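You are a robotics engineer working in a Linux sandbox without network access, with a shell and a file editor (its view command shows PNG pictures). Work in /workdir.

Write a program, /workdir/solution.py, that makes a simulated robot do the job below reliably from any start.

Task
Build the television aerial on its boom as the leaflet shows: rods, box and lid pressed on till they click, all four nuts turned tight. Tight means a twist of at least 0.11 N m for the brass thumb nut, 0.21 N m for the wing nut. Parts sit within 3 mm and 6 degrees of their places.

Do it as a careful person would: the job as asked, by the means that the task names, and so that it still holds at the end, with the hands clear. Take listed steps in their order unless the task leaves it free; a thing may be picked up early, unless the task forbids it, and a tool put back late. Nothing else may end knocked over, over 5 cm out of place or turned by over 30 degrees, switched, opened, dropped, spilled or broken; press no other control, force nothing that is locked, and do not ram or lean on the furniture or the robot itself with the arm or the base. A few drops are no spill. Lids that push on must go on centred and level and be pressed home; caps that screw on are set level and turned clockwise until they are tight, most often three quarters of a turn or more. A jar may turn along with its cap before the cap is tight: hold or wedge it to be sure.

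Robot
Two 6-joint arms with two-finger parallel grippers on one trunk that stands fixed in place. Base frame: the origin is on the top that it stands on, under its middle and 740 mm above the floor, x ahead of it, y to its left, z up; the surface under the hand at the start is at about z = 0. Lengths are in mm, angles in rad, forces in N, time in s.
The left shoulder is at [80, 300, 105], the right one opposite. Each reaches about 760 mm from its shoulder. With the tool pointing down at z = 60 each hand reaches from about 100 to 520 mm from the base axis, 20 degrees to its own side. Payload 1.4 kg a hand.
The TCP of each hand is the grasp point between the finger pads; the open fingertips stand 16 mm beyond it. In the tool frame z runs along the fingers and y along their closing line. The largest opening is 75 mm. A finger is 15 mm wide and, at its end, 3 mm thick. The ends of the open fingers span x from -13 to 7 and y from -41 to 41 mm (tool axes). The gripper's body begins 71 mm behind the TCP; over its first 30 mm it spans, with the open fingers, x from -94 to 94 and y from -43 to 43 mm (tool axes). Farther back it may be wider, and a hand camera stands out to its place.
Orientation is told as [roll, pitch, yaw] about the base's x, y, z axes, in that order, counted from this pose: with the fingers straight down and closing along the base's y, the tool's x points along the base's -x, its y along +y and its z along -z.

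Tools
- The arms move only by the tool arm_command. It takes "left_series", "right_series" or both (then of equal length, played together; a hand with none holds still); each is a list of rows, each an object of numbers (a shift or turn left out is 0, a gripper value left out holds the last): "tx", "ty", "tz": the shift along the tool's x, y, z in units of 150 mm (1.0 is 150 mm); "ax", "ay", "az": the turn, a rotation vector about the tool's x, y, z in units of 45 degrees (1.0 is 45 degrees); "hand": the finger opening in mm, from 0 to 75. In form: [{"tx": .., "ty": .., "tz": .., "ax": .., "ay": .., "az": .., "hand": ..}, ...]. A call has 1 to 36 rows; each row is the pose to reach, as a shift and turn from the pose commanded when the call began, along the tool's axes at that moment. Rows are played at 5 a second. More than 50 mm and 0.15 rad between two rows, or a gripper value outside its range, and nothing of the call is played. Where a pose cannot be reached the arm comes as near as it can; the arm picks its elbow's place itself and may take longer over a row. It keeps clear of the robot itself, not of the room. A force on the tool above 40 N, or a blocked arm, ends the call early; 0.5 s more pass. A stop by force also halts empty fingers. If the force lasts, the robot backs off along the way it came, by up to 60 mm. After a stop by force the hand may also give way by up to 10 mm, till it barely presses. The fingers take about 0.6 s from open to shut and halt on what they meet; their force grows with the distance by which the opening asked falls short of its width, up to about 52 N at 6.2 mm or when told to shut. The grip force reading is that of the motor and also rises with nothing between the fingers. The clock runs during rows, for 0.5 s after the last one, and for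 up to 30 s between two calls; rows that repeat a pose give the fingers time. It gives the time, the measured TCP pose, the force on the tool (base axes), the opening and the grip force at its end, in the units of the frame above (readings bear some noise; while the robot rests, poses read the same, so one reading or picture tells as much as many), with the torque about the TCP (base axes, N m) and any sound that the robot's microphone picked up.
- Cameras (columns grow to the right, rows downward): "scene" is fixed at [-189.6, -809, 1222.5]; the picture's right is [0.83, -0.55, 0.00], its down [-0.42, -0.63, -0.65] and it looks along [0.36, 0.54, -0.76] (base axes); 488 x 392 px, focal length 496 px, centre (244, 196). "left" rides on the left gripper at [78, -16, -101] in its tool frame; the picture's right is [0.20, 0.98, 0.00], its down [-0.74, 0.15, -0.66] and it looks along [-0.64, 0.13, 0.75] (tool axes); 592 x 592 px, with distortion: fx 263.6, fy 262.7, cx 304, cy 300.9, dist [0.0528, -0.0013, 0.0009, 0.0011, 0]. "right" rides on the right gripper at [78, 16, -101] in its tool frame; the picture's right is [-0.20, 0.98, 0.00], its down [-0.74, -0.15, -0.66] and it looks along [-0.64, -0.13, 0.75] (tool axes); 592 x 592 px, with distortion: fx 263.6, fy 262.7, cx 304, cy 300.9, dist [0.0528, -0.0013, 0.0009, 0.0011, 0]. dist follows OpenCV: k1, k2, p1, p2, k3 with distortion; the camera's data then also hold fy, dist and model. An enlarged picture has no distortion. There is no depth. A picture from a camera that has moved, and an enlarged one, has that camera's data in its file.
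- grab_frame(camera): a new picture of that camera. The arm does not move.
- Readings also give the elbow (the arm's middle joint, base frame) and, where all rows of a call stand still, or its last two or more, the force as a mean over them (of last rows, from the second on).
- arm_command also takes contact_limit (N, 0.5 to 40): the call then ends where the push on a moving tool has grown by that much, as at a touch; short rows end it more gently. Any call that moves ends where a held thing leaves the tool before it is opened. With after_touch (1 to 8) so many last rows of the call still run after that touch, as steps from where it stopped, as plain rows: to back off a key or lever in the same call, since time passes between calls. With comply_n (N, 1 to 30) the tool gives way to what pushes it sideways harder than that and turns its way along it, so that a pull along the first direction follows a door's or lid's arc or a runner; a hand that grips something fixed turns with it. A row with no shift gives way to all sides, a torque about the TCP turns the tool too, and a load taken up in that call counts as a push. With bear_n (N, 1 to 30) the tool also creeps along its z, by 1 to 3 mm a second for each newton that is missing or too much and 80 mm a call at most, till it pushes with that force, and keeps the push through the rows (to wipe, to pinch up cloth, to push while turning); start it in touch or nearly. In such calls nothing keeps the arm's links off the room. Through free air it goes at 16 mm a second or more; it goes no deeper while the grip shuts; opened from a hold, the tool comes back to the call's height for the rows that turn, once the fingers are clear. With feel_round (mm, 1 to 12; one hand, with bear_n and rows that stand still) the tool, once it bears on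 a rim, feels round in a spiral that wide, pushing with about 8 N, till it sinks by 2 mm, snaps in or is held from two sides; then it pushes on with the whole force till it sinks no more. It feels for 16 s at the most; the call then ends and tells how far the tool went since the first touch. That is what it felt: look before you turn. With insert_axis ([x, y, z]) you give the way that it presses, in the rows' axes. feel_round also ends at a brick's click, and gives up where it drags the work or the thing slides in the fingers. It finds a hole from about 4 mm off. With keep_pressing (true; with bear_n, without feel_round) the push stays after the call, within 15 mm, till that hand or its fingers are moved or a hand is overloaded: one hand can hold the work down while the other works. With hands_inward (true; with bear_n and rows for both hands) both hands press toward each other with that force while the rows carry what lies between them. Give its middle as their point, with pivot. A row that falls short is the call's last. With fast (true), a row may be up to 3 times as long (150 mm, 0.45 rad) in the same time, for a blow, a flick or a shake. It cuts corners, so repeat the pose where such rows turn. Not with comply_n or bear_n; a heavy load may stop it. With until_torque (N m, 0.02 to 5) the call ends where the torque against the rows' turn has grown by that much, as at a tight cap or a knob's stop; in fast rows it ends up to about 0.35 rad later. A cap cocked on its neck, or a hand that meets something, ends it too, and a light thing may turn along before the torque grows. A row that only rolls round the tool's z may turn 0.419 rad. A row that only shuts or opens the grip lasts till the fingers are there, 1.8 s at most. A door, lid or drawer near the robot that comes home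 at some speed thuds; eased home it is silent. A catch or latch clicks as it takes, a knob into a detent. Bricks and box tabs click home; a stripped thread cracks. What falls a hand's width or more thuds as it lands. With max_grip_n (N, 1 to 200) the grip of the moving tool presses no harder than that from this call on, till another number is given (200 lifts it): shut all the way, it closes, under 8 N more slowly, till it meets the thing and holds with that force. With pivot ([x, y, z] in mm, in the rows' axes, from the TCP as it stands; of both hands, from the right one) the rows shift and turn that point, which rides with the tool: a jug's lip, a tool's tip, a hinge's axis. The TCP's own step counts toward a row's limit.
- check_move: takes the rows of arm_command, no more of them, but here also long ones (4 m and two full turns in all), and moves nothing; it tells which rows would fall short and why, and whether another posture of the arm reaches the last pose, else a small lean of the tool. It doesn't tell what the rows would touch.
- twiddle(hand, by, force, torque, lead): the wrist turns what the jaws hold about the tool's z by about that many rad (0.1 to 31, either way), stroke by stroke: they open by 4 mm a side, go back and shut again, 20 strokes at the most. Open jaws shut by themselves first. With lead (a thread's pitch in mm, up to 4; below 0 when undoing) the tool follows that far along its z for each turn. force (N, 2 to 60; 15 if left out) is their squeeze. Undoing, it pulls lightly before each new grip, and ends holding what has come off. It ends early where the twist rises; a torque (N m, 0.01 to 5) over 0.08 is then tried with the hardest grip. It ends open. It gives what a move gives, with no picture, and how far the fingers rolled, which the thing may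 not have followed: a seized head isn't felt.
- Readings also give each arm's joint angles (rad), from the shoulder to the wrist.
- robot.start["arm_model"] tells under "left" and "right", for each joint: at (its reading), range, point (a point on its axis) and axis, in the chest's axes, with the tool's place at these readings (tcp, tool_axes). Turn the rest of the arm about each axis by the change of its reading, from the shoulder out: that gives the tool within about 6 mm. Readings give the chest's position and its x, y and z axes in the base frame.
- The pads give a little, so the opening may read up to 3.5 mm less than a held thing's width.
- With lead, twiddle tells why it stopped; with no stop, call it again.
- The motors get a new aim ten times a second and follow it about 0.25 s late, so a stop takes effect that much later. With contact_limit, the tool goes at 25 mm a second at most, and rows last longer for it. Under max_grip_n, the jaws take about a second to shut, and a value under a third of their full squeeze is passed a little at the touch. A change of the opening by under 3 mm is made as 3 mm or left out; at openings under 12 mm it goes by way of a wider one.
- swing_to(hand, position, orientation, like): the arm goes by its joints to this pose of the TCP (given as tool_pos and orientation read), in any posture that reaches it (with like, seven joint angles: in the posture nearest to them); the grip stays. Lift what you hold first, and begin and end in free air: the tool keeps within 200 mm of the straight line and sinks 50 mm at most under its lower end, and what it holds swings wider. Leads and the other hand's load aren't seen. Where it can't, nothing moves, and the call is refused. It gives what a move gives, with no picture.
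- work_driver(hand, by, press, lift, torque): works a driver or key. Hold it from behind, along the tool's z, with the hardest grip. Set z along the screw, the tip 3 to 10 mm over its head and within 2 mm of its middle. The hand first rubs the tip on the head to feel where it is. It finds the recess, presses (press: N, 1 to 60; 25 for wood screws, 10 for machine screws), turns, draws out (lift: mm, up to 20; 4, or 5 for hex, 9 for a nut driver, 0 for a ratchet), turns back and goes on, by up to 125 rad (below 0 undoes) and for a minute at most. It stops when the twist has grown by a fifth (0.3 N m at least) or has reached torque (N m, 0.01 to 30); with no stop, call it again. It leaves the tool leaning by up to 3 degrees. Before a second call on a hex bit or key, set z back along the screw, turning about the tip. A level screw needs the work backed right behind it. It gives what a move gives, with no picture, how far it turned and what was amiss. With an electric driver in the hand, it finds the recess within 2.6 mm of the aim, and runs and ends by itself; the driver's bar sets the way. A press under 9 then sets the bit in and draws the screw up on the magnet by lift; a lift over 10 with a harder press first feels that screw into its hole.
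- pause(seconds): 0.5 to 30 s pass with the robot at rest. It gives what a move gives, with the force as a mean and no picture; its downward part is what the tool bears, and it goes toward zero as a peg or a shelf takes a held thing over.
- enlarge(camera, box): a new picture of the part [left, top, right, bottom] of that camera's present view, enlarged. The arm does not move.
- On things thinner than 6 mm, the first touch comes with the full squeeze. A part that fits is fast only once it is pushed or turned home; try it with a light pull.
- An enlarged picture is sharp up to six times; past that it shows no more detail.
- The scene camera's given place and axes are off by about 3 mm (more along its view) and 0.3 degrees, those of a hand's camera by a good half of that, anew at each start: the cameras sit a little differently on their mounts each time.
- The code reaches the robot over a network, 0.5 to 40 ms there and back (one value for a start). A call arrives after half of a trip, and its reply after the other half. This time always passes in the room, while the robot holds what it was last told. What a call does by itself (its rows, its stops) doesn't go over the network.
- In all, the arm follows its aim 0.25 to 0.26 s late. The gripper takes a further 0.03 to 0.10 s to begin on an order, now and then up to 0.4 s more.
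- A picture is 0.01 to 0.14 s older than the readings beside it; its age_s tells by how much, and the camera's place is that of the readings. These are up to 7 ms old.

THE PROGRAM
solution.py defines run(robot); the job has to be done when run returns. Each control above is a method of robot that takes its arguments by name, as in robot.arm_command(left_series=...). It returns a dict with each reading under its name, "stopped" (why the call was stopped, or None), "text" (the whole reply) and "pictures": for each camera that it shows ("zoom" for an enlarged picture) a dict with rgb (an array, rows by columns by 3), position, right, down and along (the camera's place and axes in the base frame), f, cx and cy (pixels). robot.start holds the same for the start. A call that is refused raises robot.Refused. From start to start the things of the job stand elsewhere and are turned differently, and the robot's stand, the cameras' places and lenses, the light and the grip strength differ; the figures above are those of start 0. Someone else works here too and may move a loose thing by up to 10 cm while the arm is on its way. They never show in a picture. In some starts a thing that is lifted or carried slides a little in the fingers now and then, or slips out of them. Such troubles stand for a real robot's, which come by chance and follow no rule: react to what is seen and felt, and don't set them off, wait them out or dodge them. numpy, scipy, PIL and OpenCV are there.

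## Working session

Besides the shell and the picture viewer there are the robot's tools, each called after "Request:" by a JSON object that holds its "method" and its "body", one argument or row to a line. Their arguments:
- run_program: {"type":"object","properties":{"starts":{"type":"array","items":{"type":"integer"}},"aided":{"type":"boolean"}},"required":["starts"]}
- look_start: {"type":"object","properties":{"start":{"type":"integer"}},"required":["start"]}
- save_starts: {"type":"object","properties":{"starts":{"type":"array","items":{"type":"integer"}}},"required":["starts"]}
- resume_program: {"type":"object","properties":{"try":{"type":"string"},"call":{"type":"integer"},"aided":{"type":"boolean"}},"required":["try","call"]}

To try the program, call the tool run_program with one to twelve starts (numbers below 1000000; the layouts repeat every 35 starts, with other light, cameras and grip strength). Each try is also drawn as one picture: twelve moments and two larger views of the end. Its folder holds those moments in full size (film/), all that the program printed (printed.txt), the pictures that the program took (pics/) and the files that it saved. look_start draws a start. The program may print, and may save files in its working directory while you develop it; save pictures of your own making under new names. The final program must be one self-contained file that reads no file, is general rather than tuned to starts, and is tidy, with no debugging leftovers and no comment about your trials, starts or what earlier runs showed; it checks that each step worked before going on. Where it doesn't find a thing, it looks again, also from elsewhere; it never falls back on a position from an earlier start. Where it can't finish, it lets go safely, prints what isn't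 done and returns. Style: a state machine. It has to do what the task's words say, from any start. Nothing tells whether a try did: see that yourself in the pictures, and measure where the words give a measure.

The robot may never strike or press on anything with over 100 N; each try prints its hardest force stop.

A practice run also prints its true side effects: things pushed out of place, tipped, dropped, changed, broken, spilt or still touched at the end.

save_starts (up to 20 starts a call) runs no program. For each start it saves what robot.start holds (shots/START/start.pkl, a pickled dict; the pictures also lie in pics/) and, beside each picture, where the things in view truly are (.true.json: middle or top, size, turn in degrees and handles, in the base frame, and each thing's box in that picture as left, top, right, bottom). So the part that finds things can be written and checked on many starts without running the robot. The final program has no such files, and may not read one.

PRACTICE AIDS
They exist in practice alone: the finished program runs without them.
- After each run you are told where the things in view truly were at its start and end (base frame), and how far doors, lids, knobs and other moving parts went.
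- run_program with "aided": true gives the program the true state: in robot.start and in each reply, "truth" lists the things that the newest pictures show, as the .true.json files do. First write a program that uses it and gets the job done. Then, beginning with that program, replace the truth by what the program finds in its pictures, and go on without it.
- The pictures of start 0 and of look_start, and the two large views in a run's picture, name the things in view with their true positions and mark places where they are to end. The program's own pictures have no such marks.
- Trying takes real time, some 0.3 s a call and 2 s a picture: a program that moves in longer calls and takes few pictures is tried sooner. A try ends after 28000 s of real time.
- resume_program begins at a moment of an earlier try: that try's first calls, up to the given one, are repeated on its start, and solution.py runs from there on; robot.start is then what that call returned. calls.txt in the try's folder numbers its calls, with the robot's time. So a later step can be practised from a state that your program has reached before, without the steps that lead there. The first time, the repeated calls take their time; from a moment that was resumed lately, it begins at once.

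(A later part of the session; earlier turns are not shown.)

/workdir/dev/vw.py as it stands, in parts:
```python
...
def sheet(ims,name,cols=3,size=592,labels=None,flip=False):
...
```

```bash
cd /workdir && cat src/i_grasp.py
```

```text
# ---------------------------------------------------------------------------
# Grasps, and chains of them that bring a part from where it lies to its seat
# ---------------------------------------------------------------------------

SLACK = 7.0                                  # between each open finger and the part
HOVER = 55.0                                 # how far behind a grasp the hand stops to look


@dataclass(eq=False)
class Grasp:
    pose: np.ndarray        # the tool, in the part's frame
    width: float
    cost: float             # 0 for a sure grasp
    mounts: bool = False    # whether the part can be put in its seat with it


def closing_axes(axis, angle):
    """Tool axes that close along this axis, pointing down (or along y) and then turned about it."""
    way = rot(axis * angle * DEG) @ (Y if axis[2] else -Z)
    return np.array([cross(axis, way), axis, way]).T


def pinches(axis, width, spot, beyond, angles, cost=0.0, mounts=False):
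    """Grasps whose fingertips reach so far beyond a spot, from these directions (degrees)."""
    return [Grasp(pose(spot, closing_axes(axis, angle)) @ shift(0, 0, beyond - TIP), width,
                  cost + mounts * abs(angle) / 60, mounts) for angle in angles]


def scoops(rest, axis, width, spot, tilts, cost=0.0):
    """Grasps of a spot that lies so low that the fingertips have to go right down to the table."""
    grasps, tips = [], fingers(width).points
    for sign, tilt in itertools.product((1, -1), tilts):
        R = closing_axes((sign * rest[:3, :3] @ axis).round(2), tilt)
        heights = tips @ R[2]
        foot = np.average(tips @ R.T, 0, np.exp(heights.min() - heights))
        grasps.append(Grasp(inv(rest) @ pose((*(carry(rest, spot) - foot)[:2], 0.3 - heights.min()), R), width, cost))
    return grasps


def span(kind, G, margin=0.5):
    """How far to either side of the tool the part reaches, where the fingers pass."""
    x, y, z = carry(inv(G), kind.fine_skin).T
    between = y[(z < TIP + margin) & (x < 5.7 + margin) & (x > 0.9 * (z - TIP) - 5.1 - margin)]
    return np.abs(between).max(initial=0)


def rod_grasps(half):
    around = np.arange(0, 360, 15)
    grasps = pinches(Y, 16, (0, 0, 8), 4, (-30, -20, -10, 0, 10, 20, 30), mounts=True)
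    grasps += pinches(Y, 16, (0, 0, 8), 4, (-45, 45), 0.3)
    grasps += pinches(X, 24, (0, 0, 5), -5, [s * a for s in (1, -1) for a in (38, 43, 48, 53, 128, 135, 142)], 0.2)
    for s in (1, -1):
        grasps += pinches(X * s, 24, (0, 0, 15.5), 3, around[4:9], 0.4) + pinches(X * s, 24, (0, 0, -5.5), 3, around[16:21], 0.4)
        for axis, x in itertools.product((Y, Z), (26, half - 16)):
            grasps += pinches(axis, 6, (s * x, 0, 5), 4, [a for a in around if abs(math.cos(a * DEG)) > 0.65], 0.5 + x / 100)
    return grasps


def grasp_table():
    upright, tilted, around = (-30, -20, -10, 0, 10, 20, 30), (-48, -40, 40, 48), np.arange(0, 360, 15)
    table = {
        ROD: rod_grasps(64), REFLECTOR: rod_grasps(115),
        BLOCK: pinches(X, 18, (0, 0, 7), 4, upright, mounts=True) + pinches(X, 18, (0, 0, 7), 3, (150, 180, 210), 0.3)
        + [g for y in (26, -26) for axis, width in ((X, 20), (Z, 22))
           for g in pinches(axis, width, (0, y, 11), 5, (*around, -50, 50), 0.5)]
        + pinches(Y, 72, (0, 0, 11), 4, around, 2),
        STRAP: pinches(X, 18, (0, 0, 14), 6, upright, mounts=True) + pinches(X, 18, (0, 0, 14), 5, tilted, 0.2)
        + pinches(X, 18, (0, 0, 12), 2, (150, 180, 210), 0.3) + pinches(Y, 72, (0, 0, 2), 4, around, 2),
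        WING_NUT: pinches(X, 30, (0, 0, 17.5), 3.5, (0,), mounts=True) + pinches(X, 30, (0, 0, 17.5), 4, around, 0.3)
        + scoops(WING_NUT.rests[1], X, 30, (0, 0, 17.5), (-47, -44, -30, -15, 0, 15, 30, 36, 38), 0.3),
        BASE: pinches(Y, 35.6, (0, 0, 6), 3.3, (-10, 0, 10), mounts=True) + pinches(Y, 43, (0, 0, 1), 5, around, 0.5)
        + pinches(X, 47.8, (0, 0, 17), 3, around, 1) + pinches(X, 23.6, (0, 0, -7), 3, around, 1),
        DIPOLE: [g for s in (1, -1) for g in pinches(Y * s, 13.8, (0, 0, 22), 5, upright, mounts=True)
                 + pinches(Y * s, 13.8, (0, 0, 22), 5, tilted, 0.3) + pinches(X * s, 23.6, (0, 0, 23), 5, around, 0.5)
                 + pinches(X * s, 23.6, (0, 0, 4), 3, around, 0.8)],
        BOARD: pinches(Y, 14.4, (0, 0, 7), 3.8, (-20, -10, 0, 10, 20), mounts=True)
        + pinches(Y, 14.4, (0, 0, 8), 2, (-48, -40, -30, 30, 40, 48), 0.4) + pinches(X, 12, (0, 0, 8), 2, upright + tilted, 0.4)
        + pinches(X, 58, (0, 0, 1), 4, around, 1) + pinches(Y, 22, (0, 0, 1), 4, around, 1),
        THUMB_NUT: pinches(X, 14, (0, 0, 17), 6.5, (0,), mounts=True) + pinches(X, 14, (0, 0, 9), 3, (*around, -40, 40), 0.3),
        LID: pinches(Y, 43, (0, 0, 30), 2.5, (0,), mounts=True) + pinches(Y, 43, (0, 0, 20), 5, around, 0.3)
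        + pinches(Z, 35, (0, 0, 17.5), -8, around, 0.5)}
    return {kind: [g for g in grasps if 0 < span(kind, g.pose) < g.width / 2 + 0.6] for kind, grasps in table.items()}


GRASPS = grasp_table()


def opening_for(width):
    return min(75, round(width + 2 * SLACK))


def awkwardness(margin):
    """The cost of a posture with this margin to the joints' ends."""
    return np.where(margin > 0.004, np.clip(1 - margin / 0.15, 0, 1) ** 2, np.inf)


def access_cost(around, T, opening, rise=30.0, back=HOVER):
    """How awkward it is to bring the open hand to these poses, along itself or from above."""
    poses = np.array([T, T @ shift(0, 0, -15), T @ shift(0, 0, -back), shift(0, 0, rise) @ T])
    q, margin = around.arm.solve(poses)
    cost = awkwardness(margin.min(0))
    able = np.isfinite(cost)
    tips = around.tight.clearance(hand_points(opening)[0], poses[:, able]).min(0)
    bulk = around.bulk_clearance(q[:, able], poses[:, able], opening).min(0)
    cost[able] += np.where((tips > 0) & (bulk > 3), np.clip(1 - bulk / 14, 0, 1) ** 2, np.inf)
    return cost


def setting_down(kind, rest, G, width):
    """The pose in which a part that is held so can be let go to settle at a rest, and its tilt from there.

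    The part is tilted about the closing line if the hand would meet the table otherwise."""
    tips, body = hand_points(opening_for(width))
    for tilt in sorted(np.arange(-21, 22, 3) * DEG, key=abs):
        if abs(tilt) <= (kind.rock if rest is kind.rests[0] else 0.001):
            P = turn((rest @ G)[:3, 1], tilt) @ rest
            P[2, 3] -= carry(P, kind.shape.points)[:, 2].min()
            if carry(P @ G, tips)[:, 2].min() > 0 and carry(P @ G, body)[:, 2].min() > 5:
                return P, abs(tilt)
    return None, 0.0


@functools.lru_cache(None)
def hands_at_rests(kind):
    """For each rest: the grasps that clear the table, as their numbers, tool poses and the tilts that they need."""
    table = []
    for rest in kind.rests:
        rows = []
        for (i, grasp), twin in itertools.product(enumerate(GRASPS[kind]), kind.twins[::1 + len(kind.twins) // 8]):
            P, tilt = setting_down(kind, rest, twin @ grasp.pose, grasp.width)
            if P is not None:
                rows.append((i, P @ twin @ grasp.pose, tilt))
        table.append([np.array(column) for column in zip(*rows)])
    return table


@dataclass
class Hold:
    """One way to put a hand round a part."""
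    arm: Arm
    grasp: Grasp
    tool: np.ndarray
    opening: int
    cost: float


class Planner:
    """Finds the cheapest chain of grasps from where a part lies to its seat, setting it down between them.

    A table of costs has a column for each arm and grasp.  The costs at the places for setting down
    are first guessed from the arms' reach, and worked out in full where a chain makes use of them."""
    REGRASP = 1.2
    SKEWS = [(yaw, side) for yaw in (0, 15, -15, 30, -30, 42, -42) for side in (0, 10, -10)]

    def __init__(self, cell, part, seat):
        self.cell, self.part, self.kind, self.seat = cell, part, part.kind, seat
        self.grasps = GRASPS[part.kind]
        self.around = [cell.obstacles(arm, part) for arm in cell.arms]
        self.own = np.tile([grasp.cost for grasp in self.grasps], 2)
        self.last = self.row(self.holds(seat.pose(cell.boom), [grasp.mounts for grasp in self.grasps], self.SKEWS[:1], seat.entry + 8, 20))
        self.places, self.checked = [], set()
        self.put = self.take = np.zeros((0, len(self.own)))

    def row(self, holds):
        return np.array([holds[column].cost if column in holds else np.inf for column in range(len(self.own))])

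    def best_holds(self, numbers, tools, widths, costs, *room):
        """Of these tool poses, the best for each arm and grasp."""
        holds, openings = {}, np.array([opening_for(width) for width in widths])
        for (k, around), opening in itertools.product(enumerate(self.around), np.unique(openings).tolist()):
            chosen = np.flatnonzero(openings == opening)
            for j, cost in zip(chosen, access_cost(around, tools[chosen], opening, *room) + costs[chosen]):
                column = k * len(self.grasps) + numbers[j]
                if cost < (holds[column].cost if column in holds else np.inf):
                    holds[column] = Hold(around.arm, self.grasps[numbers[j]], tools[j], opening, cost)
        return holds

    def holds(self, P, allowed, skews, *room):
        """The holds of the part at a pose.  A hand that comes askew squares the part as it shuts."""
        options = []
        for i, twin in itertools.product(np.flatnonzero(allowed), self.kind.twins):
            grasp = self.grasps[i]
            T = P @ twin @ grasp.pose
            pinch, level_way = carry(T, (0, 0, TIP - 4)), unit(cross(T[:3, 1], Z))
            for yaw, side in skews if T[2, 2] < -0.5 else ():
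                tool = pose(pinch, rot(Z * yaw * DEG) @ rot(level_way * side * DEG)) @ pose(-pinch) @ T
                options.append((i, tool, abs(yaw) / 25 + abs(side) / 12))
        if not options:
            return {}
        numbers, tools, costs = (np.array(column) for column in zip(*options))
        able = np.max([around.arm.solve(tools)[1] for around in self.around], axis=0) > 0
        able &= (tools[:, 2, :3] @ hand_points(20)[1].T).min(1) + tools[:, 2, 3] > 0
        widths = np.array([max(self.grasps[i].width, 2 * span(self.kind, inv(P) @ T) if cost and ok else 0)
                           for i, T, cost, ok in zip(numbers, tools, costs, able)])
        able &= (widths < 58) | (costs == 0)
        widths = np.where(costs > 0, 4 * np.ceil(widths / 4), widths)
        return self.best_holds(numbers[able], tools[able], widths[able], costs[able], *room)

    def free_spots(self):
        """Roomy spots of the table, within easy reach."""
        heights = self.around[0].tight
        room = cv2.distanceTransform((heights.cells[::5, ::5] == 0).astype(np.uint8), cv2.DIST_L2, 3) * 5
        xy = np.stack(np.mgrid[:room.shape[0], :room.shape[1]], -1) * 5 + heights.CORNER
        reach = np.min([np.abs(np.linalg.norm(xy - arm.base[:2], axis=2) - 290) for arm in self.cell.arms], axis=0)
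        (near, _), (right, left) = WORK_AREA
        x, y = np.moveaxis(xy - self.cell.boom[:2, 3], -1, 0)
        room = np.minimum(room, np.maximum(np.abs(x) - np.where(np.abs(y - 130) < 80, 130, 80), np.abs(y) - 300))
        merit = np.minimum(room, 80) * (reach < 125) * (x > near + 50) * (y > right + 50) * (y < left - 50) - reach / 8
        spots = []
        while len(spots) < 12 and merit.max() > 20:
            spots.append(xy.reshape(-1, 2)[np.argmax(merit)])
            merit[np.linalg.norm(xy - spots[-1], axis=2) < 75] = 0
        return spots

    def add_places(self):
        """Add poses for setting the part down, with hopeful costs."""
        frames = [shift(*spot, 0) @ turn(Z, yaw * DEG) for spot in self.free_spots() for yaw in range(0, 360, 30)]
        for number, (rest, columns) in enumerate(zip(self.kind.rests, hands_at_rests(self.kind))):
            steady = norm(self.kind.settled(rest)[2] - rest[2]) < 0.01
            fits = [F for F in frames if self.around[0].loose.clearance(self.kind.skin, F @ rest) > -0.5]
            if not (columns and fits and steady):
                continue
            numbers, tools, tilts = columns
            T = np.array(fits)[:, None] @ tools
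            put, take = np.full((2, len(fits), len(self.own)), np.inf)
            for k, around in enumerate(self.around):
                costs = awkwardness(around.arm.solve(T @ shift(0, 0, -HOVER / 2))[1])
                for j, column in enumerate(k * len(self.grasps) + numbers):
                    put[:, column] = np.minimum(put[:, column], costs[:, j] + 2 * tilts[j])
                    take[:, column] = np.minimum(take[:, column], costs[:, j] + (np.inf if tilts[j] else 0))
            ends = np.array([self.part.core, self.seat.pose(self.cell.boom)[:3, 3]])
            self.places += [(F, number, np.linalg.norm(ends - F[:3, 3], axis=1).sum() / 1500) for F in fits]
            self.put, self.take = np.r_[self.put, put], np.r_[self.take, take]

    def check(self, index):
        """Work out the costs at one place in full."""
        frame, number, _ = self.places[index]
        numbers, tools, tilts = hands_at_rests(self.kind)[number]
        widths = np.array([self.grasps[i].width for i in numbers])
        self.put[index] = self.row(self.best_holds(numbers, frame @ tools, widths, 2 * tilts))
        self.take[index] = np.where(np.isfinite(self.take[index]), self.put[index], np.inf)
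        self.checked.add(index)

    def values(self):
        """The cost of the rest of the chain: from each hold, and from each place."""
        held, fixed = self.last, self.REGRASP + np.array([place[2] for place in self.places])
        for _ in range(4):
            lying = fixed + (self.take + self.own + held).min(1)
            held = np.minimum(self.last, (self.put + lying[:, None]).min(0, initial=np.inf))
        return held, lying

    def chain(self, first):
        """The cheapest chain that begins with these costs: its cost, its first column, and its places."""
        while True:
            held, lying = self.values()
            column = start = np.argmin(first + held)
            cost, places = first[start] + held[start], []
            while np.isfinite(cost) and held[column] < self.last[column] and len(places) < 5:
                places.append(np.argmin(self.put[:, column] + lying))
                column = np.argmin(self.take[places[-1]] + self.own + held)
            if self.checked.issuperset(places):
                return cost, start, places
            for index in set(places) - self.checked:
                self.check(index)

    def first_hold(self):
        """The hold to begin with, or None if there is no chain."""
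        best = (math.inf, None)
        for skews, enough in ((self.SKEWS[:1], self.REGRASP), (self.SKEWS[:1], 4.4), (self.SKEWS, math.inf)):
            if enough > self.REGRASP and not self.places:
                self.add_places()
            holds = self.holds(self.part.pose, np.ones(len(self.grasps)), skews)
            cost, column, _ = self.chain(self.row(holds) + self.own)
            if cost < best[0]:
                best = cost, holds[column]
            if best[0] < enough:
                break
        return best[1]

    def destination(self, arm, G, width, opening):
        """Where best to set down the part, which is held so: the part's pose there, or None."""
        if not self.places:
            self.add_places()
        around = self.around[self.cell.arms.index(arm)]
        frames, numbers = np.array([place[0] for place in self.places]), np.array([place[1] for place in self.places])
        costs, poses = np.full(len(frames), np.inf), frames.copy()
        for (number, rest), twin in itertools.product(enumerate(self.kind.rests), self.kind.twins):
            P, tilt = setting_down(self.kind, rest, twin @ G, width)
            if P is not None:
                chosen = np.flatnonzero(numbers == number)
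                cost = access_cost(around, frames[chosen] @ P @ twin @ G, opening) + 2 * tilt
                better = chosen[cost < costs[chosen]]
                poses[better], costs[chosen] = frames[better] @ P @ twin, np.minimum(costs[chosen], cost)
        while True:
            total = costs + self.values()[1]
            best = np.argmin(total)
            if best in self.checked or total[best] == np.inf:
                return poses[best] if total[best] < np.inf else None
            self.check(best)
```

```bash
cd /workdir && cat src/j_hands.py src/k_mount.py dev/dbg.py dev/m1.py dev/m3.py dev/build.py; cat src/f_calib.py
```

```text
# ---------------------------------------------------------------------------
# Taking parts up, setting them down and bringing them to their seats
# ---------------------------------------------------------------------------

GRIP = 30.0                                  # N


class Load:
    """A part in a hand.  G is the tool's pose in the part's frame."""

    def __init__(self, cell, part, hold):
        self.cell, self.part, self.kind, self.arm, self.grasp = cell, part, part.kind, hold.arm, hold.grasp
        self.opening, self.G = hold.opening, inv(part.pose) @ hold.arm.pose
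        self.origin = hold.arm.pose

    @property
    def points(self):
        return carry(inv(self.G), self.kind.skin)

    def hand(self):
        return gripper(round(self.grasp.width)), self.arm.pose

    def move(self, T, **options):
        stopped = self.arm.glide(T, **options)
        self.part.pose = self.arm.pose @ inv(self.G)
        if stopped:
            raise Trouble(f"a move with the {self.kind.name} was stopped: {stopped}")

    def carry_to(self, T):
        q, margin = self.arm.solve(T)
        if margin < 0:
            raise Trouble("a pose is out of reach")
        self.cell.travel(self.arm, q, self.points)
        self.part.pose = self.arm.pose @ inv(self.G)

    def squared(self):
        """G, with the gripped faces flat on the pads and midway between them."""
        own = min((inv(twin @ self.grasp.pose) @ self.G for twin in self.kind.twins), key=lambda M: norm(rotvec(M[:3, :3])))
        pinch = (0, 0, TIP - 4)
        M = pose(pinch) @ turn(unit(cross(Y, own[1, :3])), angle_between(Y, own[1, :3])) @ pose(np.negative(pinch))
        return self.G @ M @ shift(0, -(own @ M)[1, 3], 0)

    def examine(self, view, starts, slide_mm, turn_deg):
        """Find how the part sits in the hand.  Returns whether it shows there."""
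        axes = self.arm.pose[:3, :3]
        doubt = np.linalg.inv(trust((slide_mm, 0.6, slide_mm), (2, turn_deg, 2), axes))
        fits = []
        for G in starts:
            expected = self.arm.pose @ inv(G)
            about = lever(expected[:3, 3] - carry(self.arm.pose, (0, 0, TIP - 4)))
            fits.append(seek(self.kind.shape, expected, view, about @ doubt @ about.T, [self.hand()], 300))
        found = max(fits, key=lambda f: f.score)
        if found.score > 0.5:
            self.part.pose, self.G = found.pose, inv(found.pose) @ self.arm.pose
        return found.score > 0.5

    def close_up(self):
        """Points round what the camera needs to see of the part."""
        points = self.points[np.linalg.norm(self.points - (0, 0, TIP), axis=1) < 55]
        return carry(self.arm.pose, points)


class Hands(Cell):
    def approach(self, part, hold):
        """Bring the open hand near a part and look.  Returns whether the part still lies as it did."""
        arm, before = hold.arm, part.pose
        self.travel(arm, arm.solve(hold.tool @ shift(0, 0, -HOVER))[0], hand=hold.opening)
        view = arm.look()
        self.notice(arm, view, without=part)
        found = refind(part, view, self.blockers(arm), self.floor(part.core))
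        if found.score < 0.55:
            self.parts.remove(part)
            self.notice(arm, view)
            return False
        part.pose, hold.tool = found.pose, found.pose @ inv(before) @ hold.tool
        hold.tool[2, 3] -= min(0.0, carry(hold.tool, hand_points(hold.opening)[0])[:, 2].min() - 0.1)
        distance, angle = apart(before, part.pose)
        return distance < 8 and angle < 0.2 and arm.solve(hold.tool)[1] > -0.01

    def pick(self, part, hold):
        arm = hold.arm
        way = np.r_[line_between(arm.pose, hold.tool @ shift(0, 0, -14), 22), line_between(hold.tool @ shift(0, 0, -14), hold.tool, 7)]
        stopped = arm.follow(arm.solve(way)[0])
        arm.settle(hold.tool, 0.8, 2)
        if stopped or apart(arm.pose, hold.tool)[0] > 3:
            raise Trouble(f"the fingers met something at the {part.kind.name}")
        arm.grip(0, max_grip_n=GRIP)
        load = Load(self, part, hold)
        if not hold.grasp.width - 5 < arm.opening < hold.grasp.width + 4:
            raise Trouble(f"the fingers did not shut on the {part.kind.name}")
        part.held = True
        load.move(shift(0, 0, 30) @ arm.pose, step_mm=12)
        if not load.examine(arm.look(load.close_up(), 1.3), [load.squared(), load.G], 2.0, 5.0):
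            raise Trouble(f"the {part.kind.name} does not show in the hand")
        return load

    def set_down(self, load, P):
        arm, part, T = load.arm, load.part, P @ load.G
        load.carry_to(shift(0, 0, 30) @ T)
        self.lower(load, T, 1.0)
        self.let_go(load, T @ shift(0, 0, -HOVER))
        part.pose = part.kind.settled(P)

    def lower(self, load, T, beyond):
        arm = load.arm
        near = shift(0, 0, 5) @ T
        way = np.r_[line_between(arm.pose, near, 15), line_between(near, shift(0, 0, -beyond) @ T, 3)]
        stopped = arm.follow(arm.solve(way)[0])
        load.part.pose = arm.pose @ inv(load.G)
        if stopped:
            raise Trouble(f"setting down the {load.kind.name} was stopped: {stopped}")

    def let_go(self, load, clear):
        arm = load.arm
        arm.grip(load.opening)
        load.part.held = False
        arm.glide(clear, step_mm=15)


def refind(part, view, blockers, floor):
    """Fit a part that has been seen before, and may lie a little off from there."""
    starts = [part.pose] + [part.kind.dropped(T, view, floor) for T in slide(part.kind.shape, [part.pose], view, 8, blockers)]
    return max((fit_lying(part.kind, T, view, blockers, floor, 3.0, 300) for T in starts), key=lambda found: found.score)


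class Fitter:
    """Brings a held part to its seat, guided by pictures that show both the part and what it goes on."""

    def __init__(self, cell, load, seat):
        self.cell, self.load, self.arm, self.seat, self.boom = cell, load, load.arm, seat, cell.boom
        under = [part for part in cell.parts if part.mounted and part.kind is BASE]
        on_base = under and abs(seat.place[1] - BOX_HOLE) < 40
        self.guide, self.guide_place = (BASE.shape, shift(0, BOX_HOLE, BOOM_TOP)) if on_base else (BOOM, np.eye(4))
        options = [seat.pose(cell.boom) @ twin for twin in load.kind.twins]
        costs = access_cost(cell.obstacles(self.arm), np.array(options) @ load.G, load.opening, seat.entry + 8, 20)
        self.cost, self.twin = costs.min(), load.kind.twins[np.argmin(costs)]

    def tool_at(self, height, across=(0, 0)):
        """The tool's pose with the part so high above its seat."""
        return self.seat.pose(self.boom) @ shift(*across, height) @ self.twin @ self.load.G

    def offset(self):
        """The part's nudge from its seat, along the boom's axes."""
        return gap(np.eye(4), inv(self.seat.pose(self.boom)) @ self.arm.pose @ inv(self.load.G) @ inv(self.twin))

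    def blockers(self, without):
        move = self.boom @ inv(self.cell.boom)
        things = [(part.kind.shape, move @ part.pose) for part in self.cell.parts if part.mounted]
        things += [(self.load.kind.shape, self.load.part.pose), (BOOM, self.boom), self.load.hand()]
        return [thing for thing in things if thing[0] is not without]

    def find_guide(self, shape, place, view, shift_mm, turn_deg):
        expected = self.boom @ place
        about = lever(expected[:3, 3] - self.seat.pose(self.boom)[:3, 3])
        found = seek(shape, expected, view, about @ np.linalg.inv(trust(shift_mm, turn_deg)) @ about.T, self.blockers(shape))
        if found.score > 0.45:
            self.boom = found.pose @ inv(place)
        return found.score > 0.45

    def look_wide(self):
        view = self.arm.look()
        if not self.load.examine(view, [self.load.G], 1.5, 2.5):
            raise Trouble(f"the {self.load.kind.name} does not show in the hand")
        if not self.find_guide(BOOM, np.eye(4), view, 2.0, 0.6):
            raise Trouble("the boom does not show under the hand")

    def look_close(self):
        seat = carry(self.seat.pose(self.boom), np.clip(self.load.kind.skin, (-42, -42, -15), (42, 42, 0)))
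        view = self.arm.look(np.r_[self.load.close_up(), seat], 1.1)
        self.load.examine(view, [self.load.G], 0.6, 1.0)
        self.find_guide(self.guide, self.guide_place, view, 0.6, 0.15)

    def align(self):
        """Hold the part just above where it enters."""
        self.load.carry_to(self.tool_at(self.seat.entry + 12))
        self.look_wide()
        for _ in range(4):
            self.load.move(self.tool_at(self.seat.entry + 3), step_mm=4, step_rad=0.03)
            self.look_close()
            off = self.offset()
            if norm(off[:2]) < 0.35 and norm(off[3:]) < 0.012:
                break


# ---- dev harness
import pickle,time,os,sys,traceback
_f=None;_t0=time.time();NCALL=[0];CLOCK=[0];PICN=[0];TRUTH={}
_print=print
def print(*a):
    global _f
    _f=_f or open('dbg.txt','w');_f.write('[%d %.0fs r%.0f c%.0f] '%(NCALL[0],CLOCK[0],time.time()-_t0,time.process_time())+' '.join(map(str,a))+'\n');_f.flush()
np.set_printoptions(precision=2,suppress=True,linewidth=200)
class Spy:
    def __init__(s,robot): s.r=robot;s.start=robot.start;s.Refused=robot.Refused
    def __getattr__(s,n):
        f=getattr(s.r,n)
        def g(**k):
            NCALL[0]+=1
            r=f(**k);CLOCK[0]=r.get('clock',CLOCK[0])
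            for t in r.get('truth') or []: TRUTH[t['name'],round(t['centre'][0]/20),round(t['centre'][1]/20)]=t
            extra={a:b for a,b in r.items() if a not in s.start and a not in('truth','pictures','text','stopped','taken') and not any(w in a for w in('mean','allow a turn','times; it'))}
            if r.get('stopped') or extra: print('   !',n,r.get('stopped'),extra)
            return r
        return g
def mm(d): return np.r_[d[:3],d[3:]/DEG].round(2)
def snap(name,view,items,blockers=()):
    im=view.rgb.copy()
    for j,(shape,T) in enumerate(items):
        line=outline(shape,T,view,blockers,260)
        if len(line.points)<2: continue
        uv,n,sc=trace(line,T,view);w=np.hypot(.25*sc,.7);off,cl=edge_offsets(view,uv,n,w)
        for u,g in zip(uv,cl*(np.abs(off)<1.2*w)): cv2.circle(im,(int(u[0]*16),int(u[1]*16)),20,((0,255,0),(0,255,255))[j%2] if g>.5 else (255,0,0),-1,cv2.LINE_AA,4)
    PICN[0]+=1;cv2.imwrite('d%04d_%03d_%s.jpg'%(NCALL[0],PICN[0],name.replace(' ','_')),im[...,::-1])
ARMF='mount friction droop slack motors q pose opening force aim aim_known hand errors'.split()
def save(cell,name,**extra):
    d=dict(n=NCALL[0],arms=[{k:getattr(a,k) for k in ARMF} for a in cell.arms],boom=cell.boom,leaflet=cell.leaflet,active=cell.arms.index(cell.active) if cell.active else None,
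      parts=[dict(vars(p),kind=p.kind.name) for p in cell.parts],extra=extra)
    pickle.dump(d,open('ck%04d_%s.pkl'%(NCALL[0],name.replace(' ','_')),'wb'))
    if not os.path.exists('start.pkl'): pickle.dump({k:v for k,v in cell.robot.start.items()},open('start.pkl','wb'))
def restore(robot,path,make):
    d=pickle.load(open(path,'rb'));now=robot.start;robot.start=pickle.load(open(os.path.dirname(path)+'/start.pkl','rb'));NCALL[0]=d['n']
    cell=make(robot)
    for a,s in zip(cell.arms,d['arms']): a.__dict__.update(s)
    cell.surveyed=True;cell.boom,cell.leaflet=d['boom'],d['leaflet'];cell.active=None if d['active'] is None else cell.arms[d['active']]
    K={k.name:k for k in KINDS+(UNKNOWN,)};cell.parts=[Part(**dict(p,kind=K[p['kind']])) for p in d['parts']]
    return cell,d['extra']
def listing(cell):
    for p in sorted(cell.parts,key=lambda p:p.kind.name): print('    ',p.kind.name,p.core.round(1),'tilt %.0f score %.2f'%(math.degrees(math.acos(np.clip(p.pose[2,2],-1,1))),p.score),'M'*p.mounted)
def _wrap(cls,name,after):
    f=getattr(cls,name)
    def g(self,*a,**k):
        r=f(self,*a,**k);after(self,r,*a,**k);return r
    setattr(cls,name,g)
_seek=seek;LAST=[]
def seek(*a,**k):
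    r=_seek(*a,**k);LAST.append((a[0],r,a[2],a[4] if len(a)>4 else ()));del LAST[:-4];return r
def _ex(self,ok,view,starts,*a):
    own=min((inv(t@self.grasp.pose)@self.G for t in self.kind.twins),key=lambda M:norm(rotvec(M[:3,:3])))
    print('  held',self.kind.name,ok,[round(l[1].score,2) for l in LAST[-len(starts):]],'G-nominal',mm(gap(np.eye(4),own)),'change',mm(gap(np.eye(4),inv(starts[0])@self.G)),'gap',self.arm.opening)
    if len(starts)>1 or not ok: snap('held_'+self.kind.name,view,[(self.kind.shape,self.part.pose)],[self.hand()])
_wrap(Load,'examine',_ex)
def _fg(self,ok,shape,place,view,*a):
    print('  guide',ok,round(LAST[-1][1].score,2),'seat vs map',mm(gap(self.seat.pose(self.cell.boom),self.seat.pose(self.boom))),'offset',mm(self.offset()))
    v=view;snap('guide_'+self.load.kind.name,v,[(shape,self.boom@place),(self.load.kind.shape,self.load.part.pose)],[self.load.hand()])
_wrap(Fitter,'find_guide',_fg)
_refind=refind
def refind(part,view,blockers,floor):
    r=_refind(part,view,blockers,floor);print('  refind',part.kind.name,round(r.score,2),'moved',mm(gap(part.pose,r.pose)),'vs rest',mm(gap(part.kind.settled(r.pose,floor),r.pose))[2:5]);snap('hover_'+part.kind.name,view,[(part.kind.shape,r.pose)],blockers);return r
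def state(arm,*a):
    print(*a,'p',arm.pose[:3,3].round(1),'F',arm.force,'aim-m',((arm.aim-arm.motors)*1e3).round(),'gap',arm.opening)
def fetch(cell,seat):
    """dev: bring a part of the seat's kind into a mounting grasp"""
    for _ in range(8):
        part=min((p for p in cell.loose() if p.kind is seat.kind),key=lambda p:norm(p.core-seat.pose(cell.boom)[:3,3]))
        pl=Planner(cell,part,seat);h=pl.first_hold()
        print('PLAN',part.kind.name,part.core.round(),h.arm.side,'w',h.grasp.width,'cost %.2f'%h.cost,'tool z',h.tool[:3,2].round(2),'mounts',h.grasp.mounts)
        if not cell.approach(part,h): continue
        load=cell.pick(part,h)
        if h.grasp.mounts:
            ft=Fitter(cell,load,seat)
            if ft.cost<np.inf: return ft
        P=pl.destination(load.arm,load.G,load.grasp.width,load.opening);print('  dest',P[:3,3].round(),'tilt',round(math.degrees(math.acos(P[2,2]))))
        cell.set_down(load,P);state(load.arm,'  set down')
# NOZ
def run(robot):
    robot=Spy(robot);cell=Hands(robot);cell.park_both()
    cell.boom,sc=find_boom(robot);print('boom',cell.boom[:3,3],sc)
    cell.leaflet,sc=scan_table(LEAFLET,scene_view(robot),(520,650),(-550,550),6);print('leaf',cell.leaflet[:3,3],sc)
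    cell.calibrate();print('boom',cell.boom[:3,3])
    cell.survey(cell.tiles());listing(cell);save(cell,'survey')
# NOZ
def run(robot):
    robot=Spy(robot);cell,_=restore(robot,CK,Hands);S=seats()
    for seat in S[:2]:
        ft=fetch(cell,seat);arm=ft.arm;ft.align()
        for h in (seat.entry-4,seat.entry/2,0.5,-1.5):
            ft.load.move(ft.tool_at(h),step_mm=3);state(arm,'at',h,mm(ft.offset()));ft.look_close()
            if ft.offset()[2]>h+3: break
        cell.let_go(ft.load,arm.pose@shift(0,0,-40));ft.load.part.mounted=True;ft.load.part.pose=seat.pose(cell.boom)
        snap('done',arm.look(carry(seat.pose(ft.boom),seat.kind.skin),1.5),[(seat.kind.shape,seat.pose(ft.boom))])
        save(cell,seat.kind.name)
import glob,sys
main=sys.argv[1] if len(sys.argv)>1 else None
parts=[open(f).read() for f in sorted(glob.glob('/workdir/src/[a-z]_*.py')) if not(main and '/z_' in f and 'NOZ' in open(main).read())]
if main:
    parts.append(open('/workdir/dev/dbg.py').read())
    parts.append('CK=%r\n'%(glob.glob('/workdir/runs/'+sys.argv[2]+'*')[0] if len(sys.argv)>2 else None))
    if len(sys.argv)>2: print(parts[-1])
    parts.append(open(main).read())
src=''.join(parts).rstrip()+'\n';compile(src,'solution.py','exec')
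open('/workdir/solution.py','w').write(src)
# ---------------------------------------------------------------------------
# Finding the boom, and learning from it how far the arms' readings are off
# ---------------------------------------------------------------------------

JOINT_NOISE = 0.09 * DEG


def scan_table(shape, view, xs, ys, step):
    """Where on the table, between these bounds, an upright and unturned shape matches the view best."""
    found = [(0.0, shift(xs[0], ys[0], 0))]
    for middle in range(int(ys[0]) + 25, int(ys[1]), 50):
        line = outline(shape, shift(np.mean(xs), middle, 0), view, count=400)
        poses = [shift(x, y, 0) for x in np.arange(*xs, step) for y in np.arange(middle - 25, middle + 25, step)]
        if len(line.points) > 100:
            scores = match(line, poses, view, step)
            found.append((scores.max(), poses[np.argmax(scores)]))
    start = max(found, key=lambda item: item[0])[1]
    result = fit(shape, start, [view], trust((10, 10, 2), (0.2, 0.2, 1.5)), spreads=step * np.geomspace(1.2, 0.3, 6))
    return level(result.pose), result.score


def scene_view(robot, points=None):
    """A picture of the scene camera; enlarged round these points, if any are given."""
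    if points is None:
        return View(robot.grab_frame(camera="scene")["pictures"]["scene"])
    lens = View(robot.start["pictures"]["scene"])
    uv = np.clip(lens.project(points), 0, lens.size)
    size = lens.size * max(np.max(np.ptp(uv, axis=0) / lens.size), 1 / 6)
    corner = np.clip((uv.min(0) + uv.max(0) - size) / 2, 0, lens.size - size)
    return View(robot.enlarge(camera="scene", box=[int(v) for v in (*corner, *(corner + size))])["pictures"]["zoom"])


def boom_stripe(views, xs, ys):
    """Where the views show a bright grey stripe as long as the boom, beside the cradle's dark flank.

    Bare table counts against a place, and what is hidden by an arm does not count."""
    x, y = np.meshgrid(xs, ys, indexing="ij")
    stripe = bare = np.zeros(x.shape)
    for view in views:
        spots = [view.project(np.stack([x + dx, y, 0 * x + z], -1))
                 for dx, z in ((-38, 0), (-17, 7), (0, BOOM_TOP), (18, BOOM_TOP))]
        near, flank, top, beyond = (view.read(uv) for uv in spots)
        signs = [(top - flank)[..., 0] / 2, (near - flank)[..., 0], (top - beyond)[..., 0], (near - top)[..., 2]]
        stripe = np.maximum(stripe, np.clip(np.min(signs, axis=0) / 0.08, 0, 1) * view.inside(spots[2]))
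        bare = np.maximum(bare, (np.minimum(top, flank)[..., 2] > 0.15) * view.inside(spots[2]))
    share = cv2.blur(stripe - 0.5 * bare * (1 - stripe), (int(555 / (ys[1] - ys[0])) | 1, 3), borderType=cv2.BORDER_CONSTANT)
    i, j = np.unravel_index(np.argmax(share), share.shape)
    return xs[i], ys[j], share[i, j]


def find_boom(robot):
    """The boom's rough pose from the scene camera, and the share of its length that shows there."""
    views = [View(robot.start["pictures"]["scene"]), scene_view(robot)]
    x, y, _ = boom_stripe(views, np.arange(150, 520, 2.0), np.arange(-900, 900, 4.0))
    views[1] = scene_view(robot, slab((x - 60, x + 60), (y - 450, y + 450), 0))
    x, y, share = boom_stripe(views, x + np.arange(-20, 20, 1.5), y + np.arange(-550, 550, 2.0))
    return shift(x, y, 0), share


def level(T):
    """The pose on the table that is nearest to T."""
    return pose((*T[:2, 3], 0), rot(Z * math.atan2(T[1, 0], T[0, 0])))


def mount_camera(arm):
    """Find where the camera sits on the hand, from the way that it sees the open fingers."""
    arm.grip(75)
    shape = fingers(round(arm.opening, 1))
    view = arm.look(carry(arm.pose, shape.points[shape.points[:, 2] > -20]), 1.25)
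    view.pose = CAMERA[arm.side]
    found = max((fit(shape, start, [view], trust(2, 0.17), spreads=(3, 2, 1.5, 1, 0.6, 0.3, 0.2), expected=np.eye(4))
                 for start in [np.eye(4)] + slide(shape, [np.eye(4)], view, 7)), key=lambda f: f.score)
    if found.score > 0.6:
        arm.mount = inv(found.pose) @ CAMERA[arm.side]
    return found.score > 0.6


class Calibration:
    """Least squares over both arms' errors and the boom's place on the table."""

    def __init__(self, arms, boom):
        self.arms, self.boom, self.sightings = arms, boom, []
        self.mean = np.r_[ERROR_MEAN, ERROR_MEAN, boom[:2, 3], math.atan2(boom[1, 0], boom[0, 0])]
        self.spread = np.r_[ERROR_SPREAD, ERROR_SPREAD, 12, 18, 0.5 * DEG]
        self.values, self.covariance = self.mean.copy(), np.diag(self.spread ** 2)

    def slopes(self, arm, q):
        """How the boom, as seen from this posture, departs from its pose with each unknown, and by noise."""
        to_boom = lever(self.boom[:3, 3] - arm.pose_at(q)[:3, 3])
        own = to_boom @ arm.error_slopes(q)
        A = np.zeros((6, len(self.values)))
        first = self.arms.index(arm) * len(ERROR_MEAN)
        A[:, first:first + len(ERROR_MEAN)], A[:, -3:] = own, -np.eye(6)[:, [0, 1, 5]]
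        return A, JOINT_NOISE ** 2 * own[:, :6] @ own[:, :6].T + to_boom @ np.linalg.inv(trust(0.3, 0.05)) @ to_boom.T

    def doubt(self, arm):
        """Covariance of the boom's pose as this arm's camera would see it now."""
        A, noise = self.slopes(arm, arm.q)
        return A @ self.covariance @ A.T + noise

    def slide_along(self, arm, view):
        """An end of the boom may have been hidden from the scene camera: try places all along its line."""
        hand = [(gripper(round(arm.opening)), arm.pose)]
        fits = [seek(BOOM, self.boom @ shift(0, y, 0), view, 2 * self.doubt(arm), hand) for y in range(-160, 161, 40)]
        found = max(fits, key=lambda f: f.score)
        if found.score > 0.55 and abs(found.pose[1, 3] - self.boom[1, 3]) > 35:
            self.boom[1, 3] = self.mean[-2] = self.values[-2] = found.pose[1, 3]
        return found.score > 0.55

    def sight(self, arm, view):
        """Find the boom in a view and add that to what is known.  Returns whether it was found."""
        doubt = self.doubt(arm)
        prior = np.linalg.inv(4 * doubt)
        found = seek(BOOM, self.boom, view, 4 * doubt, [(gripper(round(arm.opening)), arm.pose)])
        if found.score < 0.55 or found.seen < 150:
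            return False
        info = found.info + 0.02 * prior
        seen = nudge(self.boom, np.linalg.solve(info, (found.info + prior) @ gap(self.boom, found.pose)))
        self.sightings.append((arm, arm.q, inv(arm.pose) @ seen, np.linalg.inv(info)))
        self.solve()
        return True

    def solve(self):
        for _ in range(3):
            H, g = np.diag(self.spread ** -2.0), (self.mean - self.values) / self.spread ** 2
            for arm, q, seen, covariance in self.sightings:
                A, noise = self.slopes(arm, q)
                miss, W = gap(arm.pose_at(q) @ seen, self.boom), np.linalg.inv(covariance + noise)
                left = miss if len(self.sightings) > 8 else 0 * miss
                W = W / (1 + left @ W @ left / 30)
                H, g = H + A.T @ W @ A, g + A.T @ W @ miss
            self.covariance = np.linalg.inv(H)
            self.values = self.values + self.covariance @ g
            self.boom = pose((*self.values[-3:-1], 0), rot(Z * self.values[-1]))
            for arm, errors in zip(self.arms, np.split(self.values[:-3], 2)):
                arm.errors = errors
                arm.note(arm.reply)
```

```bash
cd /workdir; ls runs/019_start0 | head -80; cut -c1-220 runs/019_start0/dbg.txt | tail -60; tail -5 runs/019_start0/calls.txt | cut -c1-200; cat dev/vw.py
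```

```text
calls.txt
ck0130_clamp_block.pkl
ck0165_strap.pkl
d0105_001_hover_clamp_block.jpg
d0109_002_held_clamp_block.jpg
d0111_003_guide_clamp_block.jpg
d0113_004_guide_clamp_block.jpg
d0115_005_guide_clamp_block.jpg
d0117_006_guide_clamp_block.jpg
d0119_007_guide_clamp_block.jpg
d0121_008_guide_clamp_block.jpg
d0123_009_guide_clamp_block.jpg
d0125_010_guide_clamp_block.jpg
d0127_011_guide_clamp_block.jpg
d0130_012_done.jpg
d0132_013_hover_strap.jpg
d0138_014_held_strap.jpg
d0144_015_hover_strap.jpg
d0150_016_held_strap.jpg
d0152_017_guide_strap.jpg
d0154_018_guide_strap.jpg
d0156_019_guide_strap.jpg
d0158_020_guide_strap.jpg
d0160_021_guide_strap.jpg
d0162_022_guide_strap.jpg
d0165_023_done.jpg
dbg.txt
film
film.png
pics
printed.txt
solution.py
start.pkl
[103 0s r95 c1] PLAN clamp block [236. 439.  13.] left w 18 cost 0.00 tool z [-0.01 -0.01 -1.  ] mounts True
[105 254s r99 c2]   refind clamp block 0.75 moved [ 3.   -1.25 -1.48  1.07 -0.16 -0.18] vs rest [0.28 0.65 0.3 ]
[109 260s r104 c2]   held clamp block True [0.91, 0.91] G-nominal [-2.45 -0.25  2.06 -0.82 -0.79 -0.63] change [-1.99 -0.25  1.97 -0.82 -0.76 -0.63] gap 18.1
[111 265s r109 c2]   held clamp block True [0.75] G-nominal [-2.   -0.33  1.52 -0.93 -0.51 -0.65] change [ 0.44 -0.06 -0.54 -0.11  0.28 -0.02] gap 18.1
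[111 265s r109 c2]   guide True 0.72 seat vs map [ 0.94  1.14 -0.38  0.17 -0.07  0.22] offset [-3.76 -1.19 55.68 -0.56  0.65 -0.26]
[113 266s r111 c2]   held clamp block True [0.89] G-nominal [-2.4  -0.26  1.99 -0.79 -0.76 -0.62] change [-0.39  0.05  0.47  0.14 -0.25  0.03] gap 18.1
[113 266s r111 c2]   guide True 0.69 seat vs map [ 0.28 -0.    0.45  0.17 -0.03  0.16] offset [ 1.31  1.27 46.    0.19 -0.29  0.15]
[115 268s r113 c2]   held clamp block True [0.86] G-nominal [-2.43 -0.23  2.06 -0.94 -0.8  -0.63] change [-0.03  0.03  0.07 -0.15 -0.04 -0.02] gap 18.1
[115 268s r113 c2]   guide True 0.66 seat vs map [ 0.64  1.66  0.51  0.17 -0.01  0.04] offset [-1.61 -0.44 45.92  0.14  0.42  0.25]
[117 269s r114 c2]   held clamp block True [0.9] G-nominal [-2.45 -0.26  2.09 -0.81 -0.84 -0.57] change [-0.02 -0.03  0.03  0.14 -0.03  0.06] gap 18.1
[117 269s r114 c2]   guide True 0.68 seat vs map [-0.23 -0.46  1.28  0.18  0.04 -0.05] offset [ 1.3   2.23 45.11  0.06 -0.11  0.13]
[119 270s r116 c2]   held clamp block True [0.88] G-nominal [-2.46 -0.19  2.12 -1.11 -0.85 -0.66] change [-0.01  0.06  0.03 -0.31 -0.02 -0.08] gap 18.1
[119 270s r116 c2]   guide True 0.73 seat vs map [ 1.08  1.86  1.1   0.16  0.11 -0.17] offset [-2.9  -2.32 46.13  0.12  0.43  0.03]
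[120 272s r118 c2] at 40 [-0.02 -0.96 41.69 -0.12  0.01 -0.13] p [339.8 254.5  89.7] F [ 1.2 -0.6  2.3] aim-m [-2.  2. 10. -9.  4. -0.] gap 18.1
[121 272s r118 c2]   held clamp block True [0.89] G-nominal [-2.43 -0.25  2.08 -0.84 -0.89 -0.56] change [ 0.03 -0.05 -0.04  0.27 -0.04  0.09] gap 18.1
[121 272s r118 c3]   guide True 0.7 seat vs map [-0.31  0.52  1.69  0.15  0.19 -0.16] offset [ 1.43  0.36 41.07 -0.07 -0.34 -0.04]
[122 274s r121 c3] at 22.0 [ 0.46 -0.21 21.2  -0.04 -0.22  0.24] p [338.8 254.   69.8] F [ 0.1 -0.7 -0.7] aim-m [-1.  1.  0.  5.  2. -5.] gap 18.1
[123 274s r122 c3]   held clamp block True [0.84] G-nominal [-2.46 -0.04  2.21 -1.74 -0.94 -0.71] change [-0.03  0.21  0.13 -0.9  -0.05 -0.14] gap 18.1
[123 274s r122 c3]   guide True 0.76 seat vs map [-0.09  1.1   1.54  0.14  0.18 -0.15] offset [-0.21 -0.75 21.48  0.02  0.69  0.07]
[124 277s r124 c3] at 0.5 [ 0.28  0.32 -0.53  0.22  0.09  0.01] p [339.  255.   47.8] F [ 1.8 -1.6  0.8] aim-m [-2. -4.  4. -1. -2. -0.] gap 18.1
[125 277s r125 c3]   held clamp block True [0.76] G-nominal [-2.48 -0.14  2.2  -1.15 -0.93 -0.66] change [-0.01 -0.11 -0.01  0.59  0.01  0.05] gap 18.1
[125 277s r125 c3]   guide True 0.6 seat vs map [ 0.15  0.93  1.75  0.02  0.45 -0.07] offset [ 0.32  0.51 -0.75  0.33 -0.77 -0.01]
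[126 278s r126 c3] at -1.5 [ 0.01 -0.46 -1.17 -0.14 -0.13 -0.23] p [338.9 254.2  47.4] F [-2.7  1.   0.6] aim-m [-1.  4.  2. -1.  3.  3.] gap 18.1
[127 278s r127 c3]   held clamp block True [0.77] G-nominal [-2.48 -0.19  2.21 -1.08 -0.97 -0.56] change [-0.   -0.04  0.01  0.07 -0.05  0.1 ] gap 18.1
[127 278s r127 c3]   guide True 0.62 seat vs map [ 0.02  0.36  1.63  0.02  0.65 -0.1 ] offset [ 0.2   0.13 -1.04 -0.1  -0.4  -0.1 ]
[130 281s r130 c3] PLAN strap [697. 408.   5.] left w 18 cost 1.34 tool z [ 0.67  0.31 -0.67] mounts False
[132 287s r134 c4]   refind strap 0.75 moved [ 0.19 -5.58 -2.73 -0.14 -0.11 -0.83] vs rest [-3.58 -0.22  0.26]
[138 296s r140 c5]   held strap True [0.53, 0.33] G-nominal [ 3.61 -0.01 -2.19  0.46 -3.33 -0.35] change [ 1.51 -0.01 -4.03  0.46 -3.15 -0.35] gap 17.3
[138 296s r140 c5]   dest [365. 485.   2.] tilt 3
[142 306s r146 c5]   set down p [320.5 510.4  54.8] F [-0.1  0.5 -1. ] aim-m [ -1. -12.   3.  -2.   1.   2.] gap 46.4
[142 306s r146 c5] PLAN strap [365. 485.   6.] left w 18 cost 0.00 tool z [ 0.  0. -1.] mounts True
[144 308s r149 c5]   refind strap 0.85 moved [-0.34 -0.63  0.97  0.39  1.07 -0.88] vs rest [0.97 0.4  1.07]
[150 317s r153 c5]   held strap True [0.88, 0.88] G-nominal [ 1.29 -0.04  0.7  -0.39  0.05  0.19] change [ 0.89 -0.04  0.73 -0.39 -0.07  0.19] gap 17.5
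[152 320s r156 c6]   held strap True [0.74] G-nominal [ 1.2  -0.07  1.17 -0.4  -0.13  0.37] change [-0.1  -0.04  0.48 -0.02 -0.18  0.18] gap 17.5
[152 320s r157 c6]   guide True 0.72 seat vs map [ 1.23  1.28 -0.07  0.27  0.03  0.35] offset [-1.96 -1.68 32.6  -0.35  0.34 -0.44]
[154 322s r158 c6]   held strap True [0.9] G-nominal [ 1.22 -0.08  0.79 -0.5   0.09  0.26] change [ 0.02 -0.   -0.39 -0.1   0.22 -0.11] gap 17.5
[154 322s r158 c6]   guide False 0.4 seat vs map [ 1.23  1.28 -0.07  0.27  0.03  0.35] offset [ 0.2   0.13 22.62 -0.21 -0.04 -0.16]
[155 323s r160 c6] at 18 [-0.16 -0.04 17.13 -0.15 -0.06 -0.13] p [339.8 258.5  92.3] F [-1.1  1.1 -1.1] aim-m [ 1.  2. -4.  4.  2.  3.] gap 17.5
[156 323s r161 c6]   held strap True [0.91] G-nominal [ 1.25 -0.07  0.75 -0.47  0.06  0.24] change [ 0.03  0.01 -0.04  0.04 -0.03 -0.03] gap 17.5
[156 323s r161 c6]   guide True 0.61 seat vs map [0.06 0.13 0.7  0.24 0.15 0.36] offset [ 0.99  1.07 16.32 -0.09 -0.21 -0.17]
[157 324s r162 c6] at 11.0 [-0.64 -1.21  9.57 -0.08 -0.16 -0.17] p [338.2 256.2  85.5] F [ 1.7  0.3 -0.5] aim-m [-4.  4. -8.  8. -1. -2.] gap 17.5
[158 324s r163 c6]   held strap True [0.82] G-nominal [ 1.24 -0.07  0.74 -0.5   0.03  0.2 ] change [-0.01 -0.   -0.01 -0.04 -0.03 -0.04] gap 17.5
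[158 324s r163 c6]   guide True 0.58 seat vs map [-0.45  0.09  1.34  0.28  0.14  0.28] offset [-0.14 -1.16  8.93 -0.08 -0.11 -0.13]
[159 326s r164 c6] at 0.5 [ 0.41 -0.65 -0.71 -0.06 -0.05  0.01] p [338.7 256.8  75.9] F [ 3.8 -1.1  0.7] aim-m [-1. -2. -1.  4. -0. -4.] gap 17.5
[160 326s r165 c6]   held strap True [0.84] G-nominal [ 1.27  0.01  0.73 -0.3   0.01  0.18] change [ 0.03  0.07 -0.02  0.21 -0.02 -0.02] gap 17.5
[160 326s r165 c6]   guide True 0.66 seat vs map [-0.12 -0.64  1.66  0.27  0.35  0.24] offset [ 0.09  0.06 -1.05 -0.04 -0.47  0.04]
[161 327s r166 c6] at -1.5 [ 0.22  0.6  -0.86 -0.01 -0.29 -0.26] p [338.9 257.3  76.1] F [0.5 0.5 0.7] aim-m [ 4.  6. -2.  2. -1.  5.] gap 17.5
[162 327s r167 c6]   held strap True [0.83] G-nominal [ 1.27 -0.1   0.72 -0.48  0.05  0.22] change [ 0.   -0.1  -0.01 -0.19  0.04  0.04] gap 17.5
[162 327s r167 c6]   guide True 0.63 seat vs map [ 0.61 -0.13  1.71  0.33  0.37  0.26] offset [-0.49  0.07 -0.92 -0.11 -0.12 -0.25]
161 327.4 s arm_command
162 327.4 s enlarge
163 329.0 s arm_command
164 330.5 s arm_command
165 330.5 s enlarge
import cv2,numpy as np
def sheet(ims,name,cols=3,size=592,labels=None,flip=False):
    out=[]
    for i,im in enumerate(ims):
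        im=np.ascontiguousarray(im[::-1,::-1] if flip else im)
        k=size/max(im.shape[:2]); im=cv2.resize(im,None,fx=k,fy=k,interpolation=cv2.INTER_AREA if k<1 else cv2.INTER_CUBIC)
        c=np.zeros((size,size,3),np.uint8);c[:im.shape[0],:im.shape[1]]=im[:size,:size]
        cv2.putText(c,str(labels[i] if labels else i),(5,20),0,.6,(255,0,255),2);out.append(c)
    while len(out)%cols: out.append(out[0]*0)
    cv2.imwrite('/workdir/v/'+name+'.jpg',np.vstack([np.hstack(out[i:i+cols]) for i in range(0,len(out),cols)])[...,::-1],[1,92])
```

```bash
cd /workdir && cat > dev/sh.py <<'E'
import sys,glob,cv2
sys.path.insert(0,'/workdir/dev');import vw
# usage: sh.py cols size files...
cols,size=int(sys.argv[1]),int(sys.argv[2]);fs=sys.argv[3:]
vw.sheet([cv2.imread(f)[...,::-1] for f in fs],'a',cols,size,[f.split('/')[-1][:22] for f in fs])
E
cd runs/019_start0 && python ../../dev/sh.py 3 520 d0109* d0111* d0115* d0127* d0130* d0138* d0154* d0160* d0165*
```

```text
(no output)
```

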